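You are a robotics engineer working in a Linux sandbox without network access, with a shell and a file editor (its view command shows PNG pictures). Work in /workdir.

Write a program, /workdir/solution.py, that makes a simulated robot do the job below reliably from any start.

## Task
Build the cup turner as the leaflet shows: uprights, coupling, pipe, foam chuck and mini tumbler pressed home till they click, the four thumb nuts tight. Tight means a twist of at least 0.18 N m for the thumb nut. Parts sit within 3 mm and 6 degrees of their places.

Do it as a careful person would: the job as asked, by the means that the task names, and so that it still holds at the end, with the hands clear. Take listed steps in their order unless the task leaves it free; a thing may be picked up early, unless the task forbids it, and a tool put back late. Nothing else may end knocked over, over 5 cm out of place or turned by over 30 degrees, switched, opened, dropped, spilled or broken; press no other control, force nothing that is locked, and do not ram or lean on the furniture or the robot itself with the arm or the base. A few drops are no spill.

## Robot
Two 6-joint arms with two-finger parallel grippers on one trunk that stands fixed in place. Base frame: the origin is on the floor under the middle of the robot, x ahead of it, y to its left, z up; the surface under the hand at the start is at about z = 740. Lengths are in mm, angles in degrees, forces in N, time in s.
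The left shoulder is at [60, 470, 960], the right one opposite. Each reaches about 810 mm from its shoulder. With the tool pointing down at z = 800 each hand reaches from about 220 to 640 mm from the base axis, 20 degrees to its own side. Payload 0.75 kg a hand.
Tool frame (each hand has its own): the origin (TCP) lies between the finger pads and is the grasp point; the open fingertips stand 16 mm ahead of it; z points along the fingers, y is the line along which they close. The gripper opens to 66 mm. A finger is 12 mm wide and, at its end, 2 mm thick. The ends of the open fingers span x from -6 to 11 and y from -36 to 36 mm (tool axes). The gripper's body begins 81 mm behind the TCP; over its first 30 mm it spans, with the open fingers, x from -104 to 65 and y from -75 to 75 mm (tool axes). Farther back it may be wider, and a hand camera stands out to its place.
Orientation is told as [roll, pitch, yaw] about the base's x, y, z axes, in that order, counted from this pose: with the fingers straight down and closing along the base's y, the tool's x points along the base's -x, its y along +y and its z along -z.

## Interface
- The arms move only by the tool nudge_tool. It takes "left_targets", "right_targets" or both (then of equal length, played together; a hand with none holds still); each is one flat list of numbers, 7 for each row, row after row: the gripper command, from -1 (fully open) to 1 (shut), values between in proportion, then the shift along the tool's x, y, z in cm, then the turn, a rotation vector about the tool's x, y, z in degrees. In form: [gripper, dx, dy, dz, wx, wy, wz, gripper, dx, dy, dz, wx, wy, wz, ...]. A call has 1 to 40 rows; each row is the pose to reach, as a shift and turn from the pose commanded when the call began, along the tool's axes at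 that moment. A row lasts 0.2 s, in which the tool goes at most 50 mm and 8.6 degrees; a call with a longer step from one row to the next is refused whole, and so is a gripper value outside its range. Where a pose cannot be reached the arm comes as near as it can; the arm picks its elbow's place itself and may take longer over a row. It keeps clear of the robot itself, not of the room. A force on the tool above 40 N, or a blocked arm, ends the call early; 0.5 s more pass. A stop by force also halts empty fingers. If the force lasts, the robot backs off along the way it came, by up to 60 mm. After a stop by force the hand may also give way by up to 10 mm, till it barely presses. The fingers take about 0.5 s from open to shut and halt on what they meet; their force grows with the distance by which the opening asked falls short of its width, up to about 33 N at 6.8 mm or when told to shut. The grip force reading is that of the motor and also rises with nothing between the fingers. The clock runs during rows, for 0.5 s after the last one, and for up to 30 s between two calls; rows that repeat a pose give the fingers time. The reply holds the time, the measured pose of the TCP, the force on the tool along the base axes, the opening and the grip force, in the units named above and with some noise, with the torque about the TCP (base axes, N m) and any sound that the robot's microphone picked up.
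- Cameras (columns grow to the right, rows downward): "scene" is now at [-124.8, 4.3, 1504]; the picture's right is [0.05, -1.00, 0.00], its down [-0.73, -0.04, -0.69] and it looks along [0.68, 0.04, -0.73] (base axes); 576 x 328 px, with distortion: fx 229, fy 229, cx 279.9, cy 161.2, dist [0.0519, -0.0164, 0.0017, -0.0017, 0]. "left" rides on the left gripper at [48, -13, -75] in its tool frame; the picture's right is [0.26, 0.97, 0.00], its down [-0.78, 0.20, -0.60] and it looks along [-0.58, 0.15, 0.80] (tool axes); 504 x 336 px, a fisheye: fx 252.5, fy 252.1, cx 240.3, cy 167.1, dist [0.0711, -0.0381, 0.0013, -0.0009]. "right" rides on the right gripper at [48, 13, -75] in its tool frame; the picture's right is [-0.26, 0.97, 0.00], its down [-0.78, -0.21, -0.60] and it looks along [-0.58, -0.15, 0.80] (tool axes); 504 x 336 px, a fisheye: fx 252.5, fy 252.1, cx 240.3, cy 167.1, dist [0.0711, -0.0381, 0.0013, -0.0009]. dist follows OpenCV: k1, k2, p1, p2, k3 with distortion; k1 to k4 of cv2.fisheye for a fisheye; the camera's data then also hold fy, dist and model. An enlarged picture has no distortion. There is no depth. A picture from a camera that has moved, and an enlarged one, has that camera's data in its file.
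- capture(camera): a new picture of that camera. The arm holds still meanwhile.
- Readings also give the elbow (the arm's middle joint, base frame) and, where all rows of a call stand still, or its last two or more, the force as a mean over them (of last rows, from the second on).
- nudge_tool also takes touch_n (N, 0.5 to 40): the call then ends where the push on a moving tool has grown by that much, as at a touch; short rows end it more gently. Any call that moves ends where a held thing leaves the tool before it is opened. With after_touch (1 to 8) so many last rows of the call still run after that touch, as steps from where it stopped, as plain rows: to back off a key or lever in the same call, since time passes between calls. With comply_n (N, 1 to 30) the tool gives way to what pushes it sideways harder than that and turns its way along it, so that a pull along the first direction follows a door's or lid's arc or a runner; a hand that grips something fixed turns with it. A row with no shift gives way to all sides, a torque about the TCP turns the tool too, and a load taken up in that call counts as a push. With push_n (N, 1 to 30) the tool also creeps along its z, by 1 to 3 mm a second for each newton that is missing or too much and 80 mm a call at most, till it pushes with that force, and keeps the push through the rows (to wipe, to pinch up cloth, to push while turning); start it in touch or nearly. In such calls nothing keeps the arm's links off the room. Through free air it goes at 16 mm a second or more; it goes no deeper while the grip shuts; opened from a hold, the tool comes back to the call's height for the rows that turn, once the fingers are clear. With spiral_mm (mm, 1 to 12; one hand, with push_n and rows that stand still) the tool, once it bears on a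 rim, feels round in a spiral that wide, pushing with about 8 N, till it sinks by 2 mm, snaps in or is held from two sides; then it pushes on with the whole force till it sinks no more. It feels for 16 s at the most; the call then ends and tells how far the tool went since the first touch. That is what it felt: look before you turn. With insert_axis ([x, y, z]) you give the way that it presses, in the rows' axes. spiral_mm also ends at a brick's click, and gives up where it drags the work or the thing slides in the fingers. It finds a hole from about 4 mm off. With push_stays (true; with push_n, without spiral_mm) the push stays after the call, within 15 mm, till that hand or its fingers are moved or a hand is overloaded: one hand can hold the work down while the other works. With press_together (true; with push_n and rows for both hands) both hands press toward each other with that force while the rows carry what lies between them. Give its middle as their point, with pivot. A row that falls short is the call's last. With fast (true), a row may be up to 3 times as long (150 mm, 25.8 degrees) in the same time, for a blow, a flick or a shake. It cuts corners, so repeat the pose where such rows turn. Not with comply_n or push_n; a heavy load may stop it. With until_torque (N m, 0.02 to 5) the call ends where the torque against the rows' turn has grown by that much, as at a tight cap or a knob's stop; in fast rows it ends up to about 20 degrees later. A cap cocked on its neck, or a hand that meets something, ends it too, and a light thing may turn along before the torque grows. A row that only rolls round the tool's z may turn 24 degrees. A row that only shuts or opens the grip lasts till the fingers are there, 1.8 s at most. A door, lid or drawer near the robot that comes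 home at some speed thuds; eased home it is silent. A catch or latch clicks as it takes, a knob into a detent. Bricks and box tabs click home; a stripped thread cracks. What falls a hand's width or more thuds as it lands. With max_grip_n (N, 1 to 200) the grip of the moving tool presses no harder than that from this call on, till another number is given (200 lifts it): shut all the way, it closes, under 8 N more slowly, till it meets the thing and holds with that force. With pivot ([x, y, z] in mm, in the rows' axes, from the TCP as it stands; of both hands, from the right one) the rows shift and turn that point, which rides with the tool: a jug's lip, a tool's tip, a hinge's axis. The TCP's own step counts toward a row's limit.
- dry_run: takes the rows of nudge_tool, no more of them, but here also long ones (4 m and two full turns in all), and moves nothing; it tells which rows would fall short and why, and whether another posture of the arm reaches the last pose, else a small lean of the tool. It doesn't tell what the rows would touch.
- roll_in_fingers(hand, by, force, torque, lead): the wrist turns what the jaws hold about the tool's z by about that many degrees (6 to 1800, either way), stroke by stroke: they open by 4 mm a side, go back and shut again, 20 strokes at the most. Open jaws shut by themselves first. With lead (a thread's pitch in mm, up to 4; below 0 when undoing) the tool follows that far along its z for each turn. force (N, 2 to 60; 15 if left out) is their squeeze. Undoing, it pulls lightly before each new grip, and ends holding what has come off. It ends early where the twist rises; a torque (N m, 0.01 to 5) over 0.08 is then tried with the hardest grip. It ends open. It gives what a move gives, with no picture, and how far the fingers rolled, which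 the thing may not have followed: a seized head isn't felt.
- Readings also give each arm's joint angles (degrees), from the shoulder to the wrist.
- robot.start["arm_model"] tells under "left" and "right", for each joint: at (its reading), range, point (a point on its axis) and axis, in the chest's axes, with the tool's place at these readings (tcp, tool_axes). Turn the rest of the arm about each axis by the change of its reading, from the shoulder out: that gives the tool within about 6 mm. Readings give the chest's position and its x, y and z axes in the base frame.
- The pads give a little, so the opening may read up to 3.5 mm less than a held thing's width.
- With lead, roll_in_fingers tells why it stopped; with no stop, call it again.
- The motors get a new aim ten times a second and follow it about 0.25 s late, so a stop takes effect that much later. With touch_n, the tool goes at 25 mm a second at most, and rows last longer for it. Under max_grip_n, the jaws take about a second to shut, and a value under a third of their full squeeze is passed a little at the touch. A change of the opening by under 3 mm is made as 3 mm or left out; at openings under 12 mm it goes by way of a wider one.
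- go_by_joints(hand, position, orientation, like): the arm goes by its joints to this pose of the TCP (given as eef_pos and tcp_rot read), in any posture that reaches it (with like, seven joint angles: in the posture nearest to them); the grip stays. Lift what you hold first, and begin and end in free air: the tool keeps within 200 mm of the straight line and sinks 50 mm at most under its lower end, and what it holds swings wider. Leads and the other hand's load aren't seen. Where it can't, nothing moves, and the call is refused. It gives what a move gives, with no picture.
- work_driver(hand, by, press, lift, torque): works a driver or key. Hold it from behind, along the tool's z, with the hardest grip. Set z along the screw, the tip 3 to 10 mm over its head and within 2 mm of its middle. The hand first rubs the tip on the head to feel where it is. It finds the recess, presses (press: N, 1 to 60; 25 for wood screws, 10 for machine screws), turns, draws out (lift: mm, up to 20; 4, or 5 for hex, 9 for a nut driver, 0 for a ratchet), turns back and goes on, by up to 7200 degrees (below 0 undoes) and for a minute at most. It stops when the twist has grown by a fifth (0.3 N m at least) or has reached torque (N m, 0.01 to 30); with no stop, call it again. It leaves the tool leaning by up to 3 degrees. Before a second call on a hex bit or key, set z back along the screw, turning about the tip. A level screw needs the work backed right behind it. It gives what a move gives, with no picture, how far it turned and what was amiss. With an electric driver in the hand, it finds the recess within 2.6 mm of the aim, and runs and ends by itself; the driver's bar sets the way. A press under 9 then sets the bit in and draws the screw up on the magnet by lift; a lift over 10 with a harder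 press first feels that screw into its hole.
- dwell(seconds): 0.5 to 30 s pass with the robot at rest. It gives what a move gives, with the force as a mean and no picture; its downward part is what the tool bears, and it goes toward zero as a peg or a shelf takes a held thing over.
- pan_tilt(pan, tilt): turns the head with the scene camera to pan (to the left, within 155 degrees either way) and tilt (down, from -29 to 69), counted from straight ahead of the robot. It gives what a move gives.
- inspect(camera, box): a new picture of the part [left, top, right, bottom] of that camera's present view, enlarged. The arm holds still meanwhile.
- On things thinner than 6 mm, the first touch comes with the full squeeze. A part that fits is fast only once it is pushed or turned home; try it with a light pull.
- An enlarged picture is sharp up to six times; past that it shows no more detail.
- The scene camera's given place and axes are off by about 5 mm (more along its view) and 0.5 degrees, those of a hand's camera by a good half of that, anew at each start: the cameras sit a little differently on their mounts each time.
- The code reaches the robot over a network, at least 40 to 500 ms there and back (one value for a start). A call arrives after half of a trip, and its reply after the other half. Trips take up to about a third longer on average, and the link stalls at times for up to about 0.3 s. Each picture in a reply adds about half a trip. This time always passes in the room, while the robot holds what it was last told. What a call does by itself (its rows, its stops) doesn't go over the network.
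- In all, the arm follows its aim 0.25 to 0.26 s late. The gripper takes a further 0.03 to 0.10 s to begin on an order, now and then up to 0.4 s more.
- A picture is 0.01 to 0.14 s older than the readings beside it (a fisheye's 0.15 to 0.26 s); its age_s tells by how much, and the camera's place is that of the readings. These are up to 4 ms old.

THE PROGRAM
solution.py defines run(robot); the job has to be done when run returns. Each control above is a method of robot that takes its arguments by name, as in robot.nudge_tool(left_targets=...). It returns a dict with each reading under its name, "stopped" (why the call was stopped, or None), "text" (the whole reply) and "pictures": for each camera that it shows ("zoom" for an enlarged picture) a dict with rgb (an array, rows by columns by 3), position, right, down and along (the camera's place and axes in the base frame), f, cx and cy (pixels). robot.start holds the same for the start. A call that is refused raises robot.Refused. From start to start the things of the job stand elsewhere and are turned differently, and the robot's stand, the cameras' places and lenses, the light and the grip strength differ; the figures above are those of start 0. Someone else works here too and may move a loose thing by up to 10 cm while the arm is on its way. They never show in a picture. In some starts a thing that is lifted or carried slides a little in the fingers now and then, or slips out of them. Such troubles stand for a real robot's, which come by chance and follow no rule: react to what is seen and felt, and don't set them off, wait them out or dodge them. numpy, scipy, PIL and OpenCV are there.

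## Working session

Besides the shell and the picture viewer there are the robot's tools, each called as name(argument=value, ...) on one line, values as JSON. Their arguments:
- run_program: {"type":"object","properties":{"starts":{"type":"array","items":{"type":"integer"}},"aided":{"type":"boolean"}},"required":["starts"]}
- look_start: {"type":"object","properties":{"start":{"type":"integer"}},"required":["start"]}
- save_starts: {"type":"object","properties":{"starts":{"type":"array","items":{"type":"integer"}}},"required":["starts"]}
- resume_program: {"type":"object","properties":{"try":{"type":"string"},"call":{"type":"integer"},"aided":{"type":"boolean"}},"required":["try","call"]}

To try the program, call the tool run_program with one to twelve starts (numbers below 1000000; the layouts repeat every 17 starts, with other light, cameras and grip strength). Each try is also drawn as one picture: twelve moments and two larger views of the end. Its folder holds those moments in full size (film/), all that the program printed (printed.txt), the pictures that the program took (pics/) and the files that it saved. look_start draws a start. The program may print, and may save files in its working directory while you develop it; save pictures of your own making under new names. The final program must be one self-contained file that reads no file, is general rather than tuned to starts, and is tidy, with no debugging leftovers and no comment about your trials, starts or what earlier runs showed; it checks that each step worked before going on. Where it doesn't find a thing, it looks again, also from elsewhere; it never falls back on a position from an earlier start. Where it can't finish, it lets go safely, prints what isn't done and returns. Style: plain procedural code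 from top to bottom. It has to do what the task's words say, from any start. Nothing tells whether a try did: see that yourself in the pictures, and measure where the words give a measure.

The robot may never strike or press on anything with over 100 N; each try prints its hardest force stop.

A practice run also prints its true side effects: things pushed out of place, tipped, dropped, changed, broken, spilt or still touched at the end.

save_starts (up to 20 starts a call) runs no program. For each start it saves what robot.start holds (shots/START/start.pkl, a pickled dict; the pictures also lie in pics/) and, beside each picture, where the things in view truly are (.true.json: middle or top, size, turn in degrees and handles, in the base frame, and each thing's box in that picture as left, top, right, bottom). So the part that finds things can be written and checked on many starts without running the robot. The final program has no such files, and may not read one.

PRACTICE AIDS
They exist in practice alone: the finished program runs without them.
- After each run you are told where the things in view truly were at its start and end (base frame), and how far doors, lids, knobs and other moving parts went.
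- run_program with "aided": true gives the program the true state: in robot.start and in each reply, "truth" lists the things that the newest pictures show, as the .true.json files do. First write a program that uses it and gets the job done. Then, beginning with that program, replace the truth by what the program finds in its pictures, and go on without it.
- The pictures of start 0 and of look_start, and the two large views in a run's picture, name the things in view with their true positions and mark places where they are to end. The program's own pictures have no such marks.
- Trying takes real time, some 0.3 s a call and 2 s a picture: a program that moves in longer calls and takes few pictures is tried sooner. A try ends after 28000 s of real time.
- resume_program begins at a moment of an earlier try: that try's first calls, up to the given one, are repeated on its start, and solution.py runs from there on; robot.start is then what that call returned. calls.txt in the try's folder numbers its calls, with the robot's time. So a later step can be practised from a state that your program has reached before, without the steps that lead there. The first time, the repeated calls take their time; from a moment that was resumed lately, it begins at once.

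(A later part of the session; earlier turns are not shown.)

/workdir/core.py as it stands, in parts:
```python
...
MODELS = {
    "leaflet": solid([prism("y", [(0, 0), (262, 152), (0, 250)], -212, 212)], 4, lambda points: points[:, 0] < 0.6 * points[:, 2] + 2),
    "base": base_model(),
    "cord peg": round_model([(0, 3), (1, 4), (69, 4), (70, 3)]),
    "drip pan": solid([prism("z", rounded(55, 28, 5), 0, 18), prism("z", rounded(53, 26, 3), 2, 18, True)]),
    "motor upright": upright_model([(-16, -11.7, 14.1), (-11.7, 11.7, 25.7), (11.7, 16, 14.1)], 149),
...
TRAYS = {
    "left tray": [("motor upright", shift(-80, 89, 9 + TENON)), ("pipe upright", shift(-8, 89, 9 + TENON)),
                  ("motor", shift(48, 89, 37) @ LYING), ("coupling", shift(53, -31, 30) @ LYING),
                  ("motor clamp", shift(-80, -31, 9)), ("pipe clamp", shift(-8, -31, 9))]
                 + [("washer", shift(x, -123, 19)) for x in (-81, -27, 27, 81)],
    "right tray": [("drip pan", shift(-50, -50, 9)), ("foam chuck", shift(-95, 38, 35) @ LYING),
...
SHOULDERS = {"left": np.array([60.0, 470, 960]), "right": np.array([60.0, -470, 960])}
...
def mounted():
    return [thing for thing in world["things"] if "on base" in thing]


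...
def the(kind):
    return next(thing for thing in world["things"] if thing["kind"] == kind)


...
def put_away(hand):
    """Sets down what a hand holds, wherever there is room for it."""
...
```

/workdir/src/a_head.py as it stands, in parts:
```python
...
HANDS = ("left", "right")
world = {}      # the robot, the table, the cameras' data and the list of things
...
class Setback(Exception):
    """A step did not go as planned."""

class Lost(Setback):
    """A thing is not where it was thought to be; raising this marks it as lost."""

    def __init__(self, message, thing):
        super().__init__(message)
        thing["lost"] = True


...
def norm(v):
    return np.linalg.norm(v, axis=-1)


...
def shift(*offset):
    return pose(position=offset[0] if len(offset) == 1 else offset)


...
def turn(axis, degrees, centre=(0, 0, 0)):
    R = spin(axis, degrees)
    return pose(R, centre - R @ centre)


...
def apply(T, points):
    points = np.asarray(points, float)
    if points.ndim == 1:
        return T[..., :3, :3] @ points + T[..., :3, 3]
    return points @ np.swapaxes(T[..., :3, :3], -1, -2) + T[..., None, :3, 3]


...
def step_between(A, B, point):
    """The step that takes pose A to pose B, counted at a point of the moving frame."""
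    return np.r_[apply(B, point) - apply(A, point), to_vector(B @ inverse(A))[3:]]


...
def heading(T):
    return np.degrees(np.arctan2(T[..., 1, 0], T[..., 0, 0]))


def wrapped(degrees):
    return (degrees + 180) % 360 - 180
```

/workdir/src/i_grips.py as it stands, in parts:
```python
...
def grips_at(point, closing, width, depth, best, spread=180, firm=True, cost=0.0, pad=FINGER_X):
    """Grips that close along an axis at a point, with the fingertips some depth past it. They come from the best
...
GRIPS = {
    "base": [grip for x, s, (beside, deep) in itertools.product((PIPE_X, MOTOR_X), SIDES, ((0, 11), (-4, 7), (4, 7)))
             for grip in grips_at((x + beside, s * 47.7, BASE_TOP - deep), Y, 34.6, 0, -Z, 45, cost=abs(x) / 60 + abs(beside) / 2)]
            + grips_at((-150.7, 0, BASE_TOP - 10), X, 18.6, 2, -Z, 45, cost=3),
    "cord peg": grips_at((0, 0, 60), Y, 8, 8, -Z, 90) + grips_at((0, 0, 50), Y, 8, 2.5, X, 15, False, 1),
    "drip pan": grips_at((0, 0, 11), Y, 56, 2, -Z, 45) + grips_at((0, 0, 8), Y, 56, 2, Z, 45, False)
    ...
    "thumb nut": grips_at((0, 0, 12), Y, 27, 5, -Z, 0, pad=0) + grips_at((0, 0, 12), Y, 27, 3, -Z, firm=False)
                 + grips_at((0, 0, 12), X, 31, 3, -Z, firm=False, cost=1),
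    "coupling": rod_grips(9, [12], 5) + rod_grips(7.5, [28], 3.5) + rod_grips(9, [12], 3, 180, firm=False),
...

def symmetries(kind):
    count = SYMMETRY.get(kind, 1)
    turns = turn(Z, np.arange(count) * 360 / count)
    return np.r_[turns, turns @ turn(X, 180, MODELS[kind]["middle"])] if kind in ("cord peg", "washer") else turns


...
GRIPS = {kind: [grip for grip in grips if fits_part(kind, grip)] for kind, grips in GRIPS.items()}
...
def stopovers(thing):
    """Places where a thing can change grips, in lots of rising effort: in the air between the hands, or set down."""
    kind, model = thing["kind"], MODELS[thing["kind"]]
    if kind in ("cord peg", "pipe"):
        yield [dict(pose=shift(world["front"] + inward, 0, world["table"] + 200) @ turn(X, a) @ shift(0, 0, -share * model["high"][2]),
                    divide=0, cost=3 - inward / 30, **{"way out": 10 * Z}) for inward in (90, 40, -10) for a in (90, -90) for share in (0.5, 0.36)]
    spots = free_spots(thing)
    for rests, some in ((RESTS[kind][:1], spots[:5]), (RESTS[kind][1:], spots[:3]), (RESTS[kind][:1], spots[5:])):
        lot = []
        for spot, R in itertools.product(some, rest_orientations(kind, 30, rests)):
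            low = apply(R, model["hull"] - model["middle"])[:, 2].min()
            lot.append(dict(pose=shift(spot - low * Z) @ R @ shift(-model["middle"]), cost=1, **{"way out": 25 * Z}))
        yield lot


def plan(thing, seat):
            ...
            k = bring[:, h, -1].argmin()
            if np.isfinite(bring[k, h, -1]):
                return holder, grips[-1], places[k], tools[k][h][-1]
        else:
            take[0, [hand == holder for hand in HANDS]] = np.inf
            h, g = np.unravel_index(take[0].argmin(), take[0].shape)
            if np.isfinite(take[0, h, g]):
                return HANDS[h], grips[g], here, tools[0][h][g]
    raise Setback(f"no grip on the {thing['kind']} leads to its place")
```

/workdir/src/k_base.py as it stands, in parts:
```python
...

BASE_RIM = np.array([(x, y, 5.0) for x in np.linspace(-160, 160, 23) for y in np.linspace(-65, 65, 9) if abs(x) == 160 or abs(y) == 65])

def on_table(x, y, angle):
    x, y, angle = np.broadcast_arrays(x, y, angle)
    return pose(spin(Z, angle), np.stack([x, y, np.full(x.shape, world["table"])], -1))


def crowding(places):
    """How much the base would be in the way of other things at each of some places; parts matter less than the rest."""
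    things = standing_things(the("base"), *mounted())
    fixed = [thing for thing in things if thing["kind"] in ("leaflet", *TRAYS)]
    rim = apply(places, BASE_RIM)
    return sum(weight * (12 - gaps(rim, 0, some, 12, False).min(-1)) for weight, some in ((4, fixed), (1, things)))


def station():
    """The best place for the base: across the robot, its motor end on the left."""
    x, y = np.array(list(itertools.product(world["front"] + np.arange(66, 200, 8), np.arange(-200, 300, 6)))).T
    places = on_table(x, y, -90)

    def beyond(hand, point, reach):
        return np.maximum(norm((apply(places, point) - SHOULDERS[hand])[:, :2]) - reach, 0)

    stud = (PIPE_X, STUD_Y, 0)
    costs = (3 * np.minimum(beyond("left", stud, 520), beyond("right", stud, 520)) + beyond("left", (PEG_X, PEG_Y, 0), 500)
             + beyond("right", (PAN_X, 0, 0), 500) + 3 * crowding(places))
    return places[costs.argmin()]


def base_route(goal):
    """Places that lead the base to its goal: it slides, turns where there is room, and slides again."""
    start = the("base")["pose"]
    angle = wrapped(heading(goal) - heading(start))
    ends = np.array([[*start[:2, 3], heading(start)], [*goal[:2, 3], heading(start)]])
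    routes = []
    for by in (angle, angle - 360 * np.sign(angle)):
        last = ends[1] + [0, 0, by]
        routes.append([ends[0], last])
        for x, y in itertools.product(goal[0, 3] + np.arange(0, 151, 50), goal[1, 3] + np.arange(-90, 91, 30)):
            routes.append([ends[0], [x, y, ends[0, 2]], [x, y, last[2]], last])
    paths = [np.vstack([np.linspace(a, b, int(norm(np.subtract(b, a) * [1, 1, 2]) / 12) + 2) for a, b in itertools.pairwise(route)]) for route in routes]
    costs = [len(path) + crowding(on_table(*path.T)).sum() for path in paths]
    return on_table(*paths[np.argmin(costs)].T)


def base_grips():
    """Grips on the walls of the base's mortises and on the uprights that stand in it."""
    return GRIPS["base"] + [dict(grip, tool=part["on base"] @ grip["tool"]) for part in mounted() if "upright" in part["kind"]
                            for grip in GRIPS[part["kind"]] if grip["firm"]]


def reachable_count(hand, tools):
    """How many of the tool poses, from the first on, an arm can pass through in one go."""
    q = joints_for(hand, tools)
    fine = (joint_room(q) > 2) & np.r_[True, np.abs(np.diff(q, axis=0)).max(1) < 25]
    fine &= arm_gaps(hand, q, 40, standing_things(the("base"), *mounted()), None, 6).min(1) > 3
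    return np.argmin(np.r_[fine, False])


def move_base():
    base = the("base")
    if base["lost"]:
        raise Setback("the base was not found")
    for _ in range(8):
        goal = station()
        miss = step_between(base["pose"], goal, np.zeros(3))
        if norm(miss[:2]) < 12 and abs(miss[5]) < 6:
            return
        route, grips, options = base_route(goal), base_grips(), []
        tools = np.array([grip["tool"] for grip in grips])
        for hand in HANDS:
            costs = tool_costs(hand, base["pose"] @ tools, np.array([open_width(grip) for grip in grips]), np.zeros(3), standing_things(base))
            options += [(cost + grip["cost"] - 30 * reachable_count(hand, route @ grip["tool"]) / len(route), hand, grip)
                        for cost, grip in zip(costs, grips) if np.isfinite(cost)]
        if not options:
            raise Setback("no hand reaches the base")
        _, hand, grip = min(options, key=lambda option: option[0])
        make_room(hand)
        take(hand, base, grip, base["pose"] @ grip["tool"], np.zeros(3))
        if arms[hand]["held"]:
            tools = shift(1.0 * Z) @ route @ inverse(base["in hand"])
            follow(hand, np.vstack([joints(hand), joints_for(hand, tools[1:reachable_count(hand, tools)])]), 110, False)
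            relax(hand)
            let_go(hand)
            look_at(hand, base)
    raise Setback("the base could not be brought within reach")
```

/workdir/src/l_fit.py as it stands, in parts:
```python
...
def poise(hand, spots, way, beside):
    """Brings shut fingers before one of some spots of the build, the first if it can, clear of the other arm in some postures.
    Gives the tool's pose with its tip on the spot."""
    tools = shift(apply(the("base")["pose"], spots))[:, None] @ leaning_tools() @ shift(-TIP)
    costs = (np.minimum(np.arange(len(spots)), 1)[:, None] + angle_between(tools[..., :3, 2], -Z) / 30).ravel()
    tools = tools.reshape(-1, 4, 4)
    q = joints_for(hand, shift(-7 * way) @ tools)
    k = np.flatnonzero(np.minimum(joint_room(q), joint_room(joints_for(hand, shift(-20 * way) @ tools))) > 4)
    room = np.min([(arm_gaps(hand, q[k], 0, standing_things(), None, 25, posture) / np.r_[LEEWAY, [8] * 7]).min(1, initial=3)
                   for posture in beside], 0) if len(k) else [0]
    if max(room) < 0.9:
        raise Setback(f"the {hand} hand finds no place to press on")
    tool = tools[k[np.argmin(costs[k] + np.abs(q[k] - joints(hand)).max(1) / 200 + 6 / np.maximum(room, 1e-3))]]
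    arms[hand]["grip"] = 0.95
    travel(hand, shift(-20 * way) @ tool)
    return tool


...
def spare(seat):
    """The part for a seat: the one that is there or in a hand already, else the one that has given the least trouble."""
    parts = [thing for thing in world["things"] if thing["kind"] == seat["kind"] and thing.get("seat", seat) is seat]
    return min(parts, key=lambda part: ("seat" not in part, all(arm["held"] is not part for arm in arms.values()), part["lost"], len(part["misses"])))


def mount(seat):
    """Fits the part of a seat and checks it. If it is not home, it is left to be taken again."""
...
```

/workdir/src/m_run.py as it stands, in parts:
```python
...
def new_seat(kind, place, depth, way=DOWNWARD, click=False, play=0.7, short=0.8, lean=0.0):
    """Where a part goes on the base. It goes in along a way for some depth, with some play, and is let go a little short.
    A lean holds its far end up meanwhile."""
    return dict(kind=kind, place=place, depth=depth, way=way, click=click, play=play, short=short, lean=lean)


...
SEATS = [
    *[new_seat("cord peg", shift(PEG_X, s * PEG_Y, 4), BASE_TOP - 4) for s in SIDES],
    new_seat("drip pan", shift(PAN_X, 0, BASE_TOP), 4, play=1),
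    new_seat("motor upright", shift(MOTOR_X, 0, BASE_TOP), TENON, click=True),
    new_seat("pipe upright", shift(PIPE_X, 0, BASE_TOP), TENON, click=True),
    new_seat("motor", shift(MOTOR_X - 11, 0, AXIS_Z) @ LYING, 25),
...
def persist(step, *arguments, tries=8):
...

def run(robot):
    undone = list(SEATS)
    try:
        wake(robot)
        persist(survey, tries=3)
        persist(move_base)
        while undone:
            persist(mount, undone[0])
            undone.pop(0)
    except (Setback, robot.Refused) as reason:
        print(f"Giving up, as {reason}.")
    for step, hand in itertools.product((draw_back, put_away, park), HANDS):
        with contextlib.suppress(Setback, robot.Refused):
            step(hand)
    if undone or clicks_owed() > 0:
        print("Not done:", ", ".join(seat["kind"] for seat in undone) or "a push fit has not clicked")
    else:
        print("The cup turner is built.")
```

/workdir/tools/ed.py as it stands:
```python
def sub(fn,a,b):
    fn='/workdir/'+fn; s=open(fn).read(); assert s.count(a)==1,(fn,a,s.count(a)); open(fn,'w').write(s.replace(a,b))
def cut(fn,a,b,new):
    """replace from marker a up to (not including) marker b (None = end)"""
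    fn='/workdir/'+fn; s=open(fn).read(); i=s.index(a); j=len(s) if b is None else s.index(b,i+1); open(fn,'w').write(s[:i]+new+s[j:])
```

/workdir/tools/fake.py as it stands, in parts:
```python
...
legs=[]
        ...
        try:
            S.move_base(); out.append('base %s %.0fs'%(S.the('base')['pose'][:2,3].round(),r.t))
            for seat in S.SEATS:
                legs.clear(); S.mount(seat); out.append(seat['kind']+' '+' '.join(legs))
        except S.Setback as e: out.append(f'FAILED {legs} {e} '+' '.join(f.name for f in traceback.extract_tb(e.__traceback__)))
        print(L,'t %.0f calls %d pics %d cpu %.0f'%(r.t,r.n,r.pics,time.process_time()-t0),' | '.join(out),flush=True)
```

```bash
cd /workdir; cat > /tmp/e4.py <<'EOF'
from ed import *
cut('src/k_base.py','def station():','def base_route','''def reach_cost(seat, places):
    """How awkward a seat is to reach with the base at each of some places, for the hand beside the part's tray or the other one."""
    kind = seat["kind"]
    easy, farthest, handover = REACHES.get(kind, (560, 680, 20))
    costs = []
    for hand in HANDS:
        away = norm((apply(places @ seat["place"], MODELS[kind]["middle"] * (kind != "pipe" or hand == "right")) - SHOULDERS[hand])[:, :2])
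        costs.append(7 * (np.maximum(away - easy, 0) / (farthest - easy)) ** 2 + 20 * (away > farthest)
                     + handover * all(kind != stocked for stocked, _ in TRAYS[hand + " tray"]))
    shunned = [20 * (norm(places[:, :2, 3] - spot) < 20) for spot in seat["shunned"]]
    return np.min(costs, 0) + np.sum(shunned, 0)


def station(seats):
    """Where the base is best for the first of the seats still to fill, given that sliding it is an effort too.
    It stands across the robot, with its motor end on the left."""
    x, y = np.array(list(itertools.product(world["front"] + np.arange(62, 140, 8), np.arange(-200, 300, 6)))).T
    places = np.r_[[the("base")["pose"]], on_table(x, y, -90)]
    crowded = crowding(places)
    drawbacks = 0.1 * crowded + 20 * (crowded > 35)
    drawbacks[0] = min(drawbacks[0], 0.3) + 50 * (abs(wrapped(heading(places[0]) + 90)) > 8 or places[0, 0, 3] < world["front"] + 50)
    total = np.zeros(len(places))
    for seat in reversed(seats):
        total = reach_cost(seat, places) + drawbacks + 0.002 * places[:, 0, 3] + np.minimum(total, total.min() + SLIDING_COST)
    return places[np.argmin(total + SLIDING_COST * (np.arange(len(places)) > 0))]


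''')
sub('src/k_base.py','''BASE_RIM =''','''# Distances from a shoulder that are easy and just possible for fitting a part, and the cost of handing it over.
REACHES = {"thumb nut": (535, 570, 1), "washer": (550, 615, 20), "cord peg": (570, 720, 3), "pipe": (570, 700, 3)}
SLIDING_COST = 5.0
BASE_RIM =''')
cut('src/k_base.py','def base_grips','def reachable_count','''def base_grips():
    """Grips on the walls of the base's mortises, on the uprights that stand in it and on the clamps that are screwed to them."""
    nuts = sum(part["kind"] == "thumb nut" for part in mounted())
    fast = ["motor upright", "pipe upright"] + ["motor clamp", "pipe clamp"][:nuts // 2]
    return GRIPS["base"] + [dict(grip, tool=part["on base"] @ grip["tool"]) for part in mounted() if part["kind"] in fast
                            for grip in GRIPS[part["kind"]] if grip["firm"]]


''')
sub('src/k_base.py','''def move_base():
    base = the("base")
    if base["lost"]:
        raise Setback("the base was not found")
    for _ in range(8):
        goal = station()
        miss = step_between(base["pose"], goal, np.zeros(3))
        if norm(miss[:2]) < 12 and abs(miss[5]) < 6:
            return
''','''def move_base(seats):
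    base = the("base")
    if base["lost"]:
        raise Setback("the base was not found")
    for _ in range(8):
        goal = station(seats)
        if norm(step_between(base["pose"], goal, np.zeros(3))) < 1:
            return
        for hand in HANDS:
            put_away(hand)
''')
sub('src/k_base.py','''shift(1.0 * Z) @ route''','''shift(Z * (len(mounted()) < 4)) @ route''')
sub('src/m_run.py','''short=short, lean=lean)''','''short=short, lean=lean, shunned=[])''')
sub('src/m_run.py','''        persist(move_base)
        while undone:
            persist(mount, undone[0])
''','''        while undone:
            persist(next_step, undone)
''')
sub('src/m_run.py','''def run(robot):''','''def next_step(seats):
    """Fills the first of the seats. A place of the base from which that proves out of reach is shunned from then on."""
    if "seat" not in spare(seats[0]):
        move_base(seats)
    try:
        mount(seats[0])
    except OutOfReach:
        seats[0]["shunned"].append(the("base")["pose"][:2, 3])
        raise


def run(robot):''')
sub('src/a_head.py','''class Lost(''','''class OutOfReach(Setback):
    """No hand can do what is needed from where things stand."""


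class Lost(''')
sub('src/i_grips.py','''raise Setback(f"no grip on''','''raise OutOfReach(f"no grip on''')
sub('src/l_fit.py','''raise Setback(f"the {hand} hand finds no''','''raise OutOfReach(f"the {hand} hand finds no''')
sub('src/i_grips.py','''+ grips_at((0, 0, 12), X, 31, 3, -Z, firm=False, cost=1),''','''+ grips_at((0, 0, 12), X, 31, 3, -Z, firm=False, cost=1) + grips_at((0, 0, 2), X, 16, 2.2, Z, 60, False, 1),''')
sub('src/i_grips.py','''    if kind in ("cord peg", "pipe"):
        yield [dict(pose=shift(world["front"] + inward, 0, world["table"] + 200) @ turn(X, a) @ shift(0, 0, -share * model["high"][2]),
                    divide=0, cost=3 - inward / 30, **{"way out": 10 * Z}) for inward in (90, 40, -10) for a in (90, -90) for share in (0.5, 0.36)]''','''    if kind in DIVIDES:
        yield [{"pose": shift(world["front"] + inward, 0, world["table"] + 200) @ turn(X, a) @ shift(0, 0, -z), "way out": 10 * Z,
                "divide": 0, "cost": 3 - inward / 30} for inward in (90, 40, -10) for a in (90, -90) for z in DIVIDES[kind]]''')
sub('src/i_grips.py','''def symmetries(kind):''','''# Where along a part two hands can meet to hand it over.
DIVIDES = {"cord peg": (35, 25), "pipe": (92, 66), "thumb nut": (5.6,)}


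def symmetries(kind):''')
cut('tools/fake.py',"            S.move_base(); out","        except S.Setback",'''            for seat in S.SEATS: seat['shunned']=[]
            for k,seat in enumerate(S.SEATS):
                for attempt in range(3):
                    legs.clear(); b=S.the('base')['pose'][:2,3].round()
                    try: S.next_step(S.SEATS[k:]); ok=True
                    except S.OutOfReach as e:
                        ok=False; legs.append('OUT '+str(e))
                    if S.norm(b-S.the('base')['pose'][:2,3])>3: out.append('BASE %s'%S.the('base')['pose'][:2,3].round())
                    if legs[:]!=['L<0','L>seat0'] and legs!=['R<0','R>seat0']: out.append(seat['kind']+' '+' '.join(legs))
                    if ok: break
                else: raise S.Setback('gave up')
''')
EOF
PYTHONPATH=/tmp python /tmp/e4.py; ./build.sh; (python tools/fake.py 0 1 4 5 7 8 10 > /tmp/f1.txt 2>&1 &  python tools/fake.py  12 13 14 15 16 3 > /tmp/f2.txt 2>&1; wait); cat /tmp/f1.txt /tmp/f2.txt
```

```text
0 t 1143 calls 357 pics 96 cpu 42 BASE [300.  52.] | cord peg R<30 R>seat30 | cord peg R<15 R>seat15 | thumb nut R<9 R>stop45 L<0 L>seat0 | thumb nut R<0 R>stop0 L<0 L>seat0 | pipe R<21 R>seat21 | thumb nut R<45 R>stop45 L<0 L>seat0
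1 t 1179 calls 377 pics 100 cpu 60 BASE [312.  34.] | cord peg R<30 R>seat30 | cord peg R<15 R>seat15 | thumb nut R<0 R>stop0 L<15 L>stop15 L<0 L>seat0 | thumb nut R<0 R>stop0 L<15 L>stop15 L<0 L>seat0 | pipe R<21 R>seat21 | thumb nut R<45 R>stop45 L<0 L>seat0
4 t 1240 calls 396 pics 104 cpu 58 BASE [358.  34.] | cord peg R<30 R>seat30 | cord peg R<15 R>seat15 | motor L<15 L>seat0 | thumb nut R<0 R>stop0 L<30 L>stop30 L<0 L>seat0 | thumb nut R<0 R>stop0 L<30 L>stop30 L<0 L>seat0 | pipe R<21 R>seat21 | washer L<15 L>seat15 | thumb nut R<0 R>stop0 L<30 L>stop30 L<0 L>seat0
5 t 1403 calls 440 pics 114 cpu 96 BASE [412.  82.] | cord peg R<0 R>air90 L<air90 L>seat0 | cord peg R<45 R>seat45 | drip pan R<15 R>seat15 | pipe upright L<15 L>seat15 | motor L<15 L>seat0 | thumb nut R<0 R>stop0 L<15 L>air77 R<air90 R>air90 L<air90 L>seat0 | thumb nut R<0 R>stop0 L<15 L>air77 R<air90 R>air90 L<air90 L>seat0 | pipe R<21 R>air15 L<air15 L>seat15 | thumb nut R<0 R>stop0 L<15 L>stop15 L<0 L>seat0 | thumb nut R<0 R>stop0 L<15 L>stop15 L<0 L>seat0 | foam chuck R<15 R>seat15 | tumbler R<15 R>seat15
7 t 1265 calls 400 pics 106 cpu 56 BASE [412.  22.] | cord peg R<30 R>seat30 | cord peg R<15 R>seat15 | motor upright L<0 L>stop0 L<45 L>stop45 L<0 L>seat0 | pipe upright L<15 L>seat15 | motor L<15 L>seat0 | thumb nut R<0 R>stop0 L<30 L>stop30 L<0 L>seat0 | thumb nut R<0 R>stop0 L<30 L>stop30 L<0 L>seat0 | pipe R<33 R>seat30 | washer L<15 L>seat15 | washer L<15 L>seat15 | BASE [412. -68.]
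8 t 1371 calls 431 pics 112 cpu 88 BASE [362.  46.] | cord peg R<30 R>seat30 | cord peg R<15 R>seat15 | motor upright L<30 L>stop60 L<0 L>seat0 | thumb nut R<0 R>stop0 L<15 L>air77 R<air90 R>air90 L<air90 L>seat0 | thumb nut R<0 R>stop0 L<15 L>air77 R<air90 R>air90 L<air90 L>seat0 | pipe R<33 R>seat30 | thumb nut R<0 R>stop0 L<15 L>stop15 L<0 L>seat0 | thumb nut R<0 R>stop0 L<15 L>stop15 L<0 L>seat0
10 t 1146 calls 357 pics 96 cpu 49 BASE [312.  46.] | cord peg R<30 R>seat30 | cord peg R<15 R>seat15 | thumb nut R<24 R>stop45 L<0 L>seat0 | thumb nut R<45 R>stop45 L<0 L>seat0 | pipe R<21 R>seat21 | thumb nut R<45 R>stop45 L<0 L>seat0
12 t 1342 calls 421 pics 110 cpu 68 BASE [362.  46.] | cord peg R<30 R>seat30 | cord peg R<15 R>seat15 | motor L<15 L>seat0 | thumb nut R<31 R>stop30 L<15 L>air77 R<air90 R>air90 L<air90 L>seat0 | thumb nut R<0 R>stop0 L<15 L>air77 R<air90 R>air90 L<air90 L>seat0 | pipe R<33 R>seat30 | thumb nut R<0 R>stop0 L<15 L>stop15 L<0 L>seat0 | thumb nut R<0 R>stop0 L<15 L>stop15 L<0 L>seat0
13 t 782 calls 248 pics 69 cpu 92 BASE [462. 142.] | cord peg R<0 R>air90 L<air90 L>seat0 | cord peg R<0 R>air90 L<air90 L>seat0 | drip pan R<30 R>seat30 | motor upright L<30 L>stop30 L<0 L>seat0 | pipe upright L<15 L>seat15 | motor L<30 L>seat0 | thumb nut R<15 R>stop15 L<0 L>seat0 | thumb nut R<0 R>air90 L<air90 L>seat0 | pipe OUT no grip on the pipe leads to its place | BASE [462. 166.] | pipe OUT no grip on the pipe leads to its place | BASE [486. 172.] | pipe OUT no grip on the pipe leads to its place | FAILED ['OUT no grip on the pipe leads to its place'] gave up <module>
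14 t 1196 calls 374 pics 100 cpu 84 BASE [362. -38.] | cord peg R<15 R>seat15 | motor upright L<45 L>seat45 | pipe upright L<15 L>seat15 | motor L<15 L>seat0 | thumb nut R<15 R>stop41 L<41 L>stop15 L<0 L>seat0 | thumb nut R<15 R>stop41 L<41 L>stop15 L<0 L>seat0 | pipe R<15 R>seat15 | pipe clamp L<30 L>stop60 L<45 L>seat45 | washer L<15 L>seat15
15 t 1180 calls 374 pics 100 cpu 57 BASE [312.  34.] | cord peg R<30 R>seat30 | cord peg R<15 R>seat15 | thumb nut R<0 R>stop0 L<15 L>stop15 L<0 L>seat0 | thumb nut R<0 R>air90 L<air77 L>stop15 L<0 L>seat0 | pipe R<21 R>seat21 | thumb nut R<45 R>stop45 L<0 L>seat0
16 t 1208 calls 387 pics 102 cpu 66 BASE [362.  28.] | cord peg R<30 R>seat30 | cord peg R<15 R>seat15 | motor L<15 L>seat0 | thumb nut R<41 R>stop15 L<30 L>stop30 L<0 L>seat0 | thumb nut R<0 R>stop0 L<30 L>stop30 L<0 L>seat0 | pipe R<21 R>seat21 | washer L<15 L>seat15 | thumb nut R<0 R>stop0 L<30 L>stop30 L<0 L>seat0
3 t 1153 calls 364 pics 98 cpu 56 BASE [312.  10.] | cord peg R<15 R>seat15 | cord peg R<15 R>seat15 | thumb nut R<9 R>stop45 L<30 L>stop30 L<0 L>seat0 | thumb nut R<0 R>stop0 L<30 L>stop30 L<0 L>seat0 | pipe R<21 R>seat21
```

```bash
cd /workdir; ls; ls src; wc -l src/*.py core.py dev.py; cat build.sh
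```

```text
__pycache__
build.sh
core.py
core0.py
dev.py
lib0.py
pics
runs
shots
solution.py
src
start0
tools
a_head.py
b_solids.py
c_parts.py
d_vision.py
e_arms.py
f_paths.py
g_look.py
h_survey.py
i_grips.py
j_handle.py
k_base.py
l_fit.py
m_run.py
   112 src/a_head.py
   153 src/b_solids.py
   122 src/c_parts.py
   140 src/d_vision.py
   218 src/e_arms.py
   146 src/f_paths.py
   250 src/g_look.py
   164 src/h_survey.py
   179 src/i_grips.py
   158 src/j_handle.py
   110 src/k_base.py
   253 src/l_fit.py
   106 src/m_run.py
  2111 core.py
    86 dev.py
  4308 total
#!/bin/sh
cd /workdir; cat src/[a-z]_*.py > core.py
```

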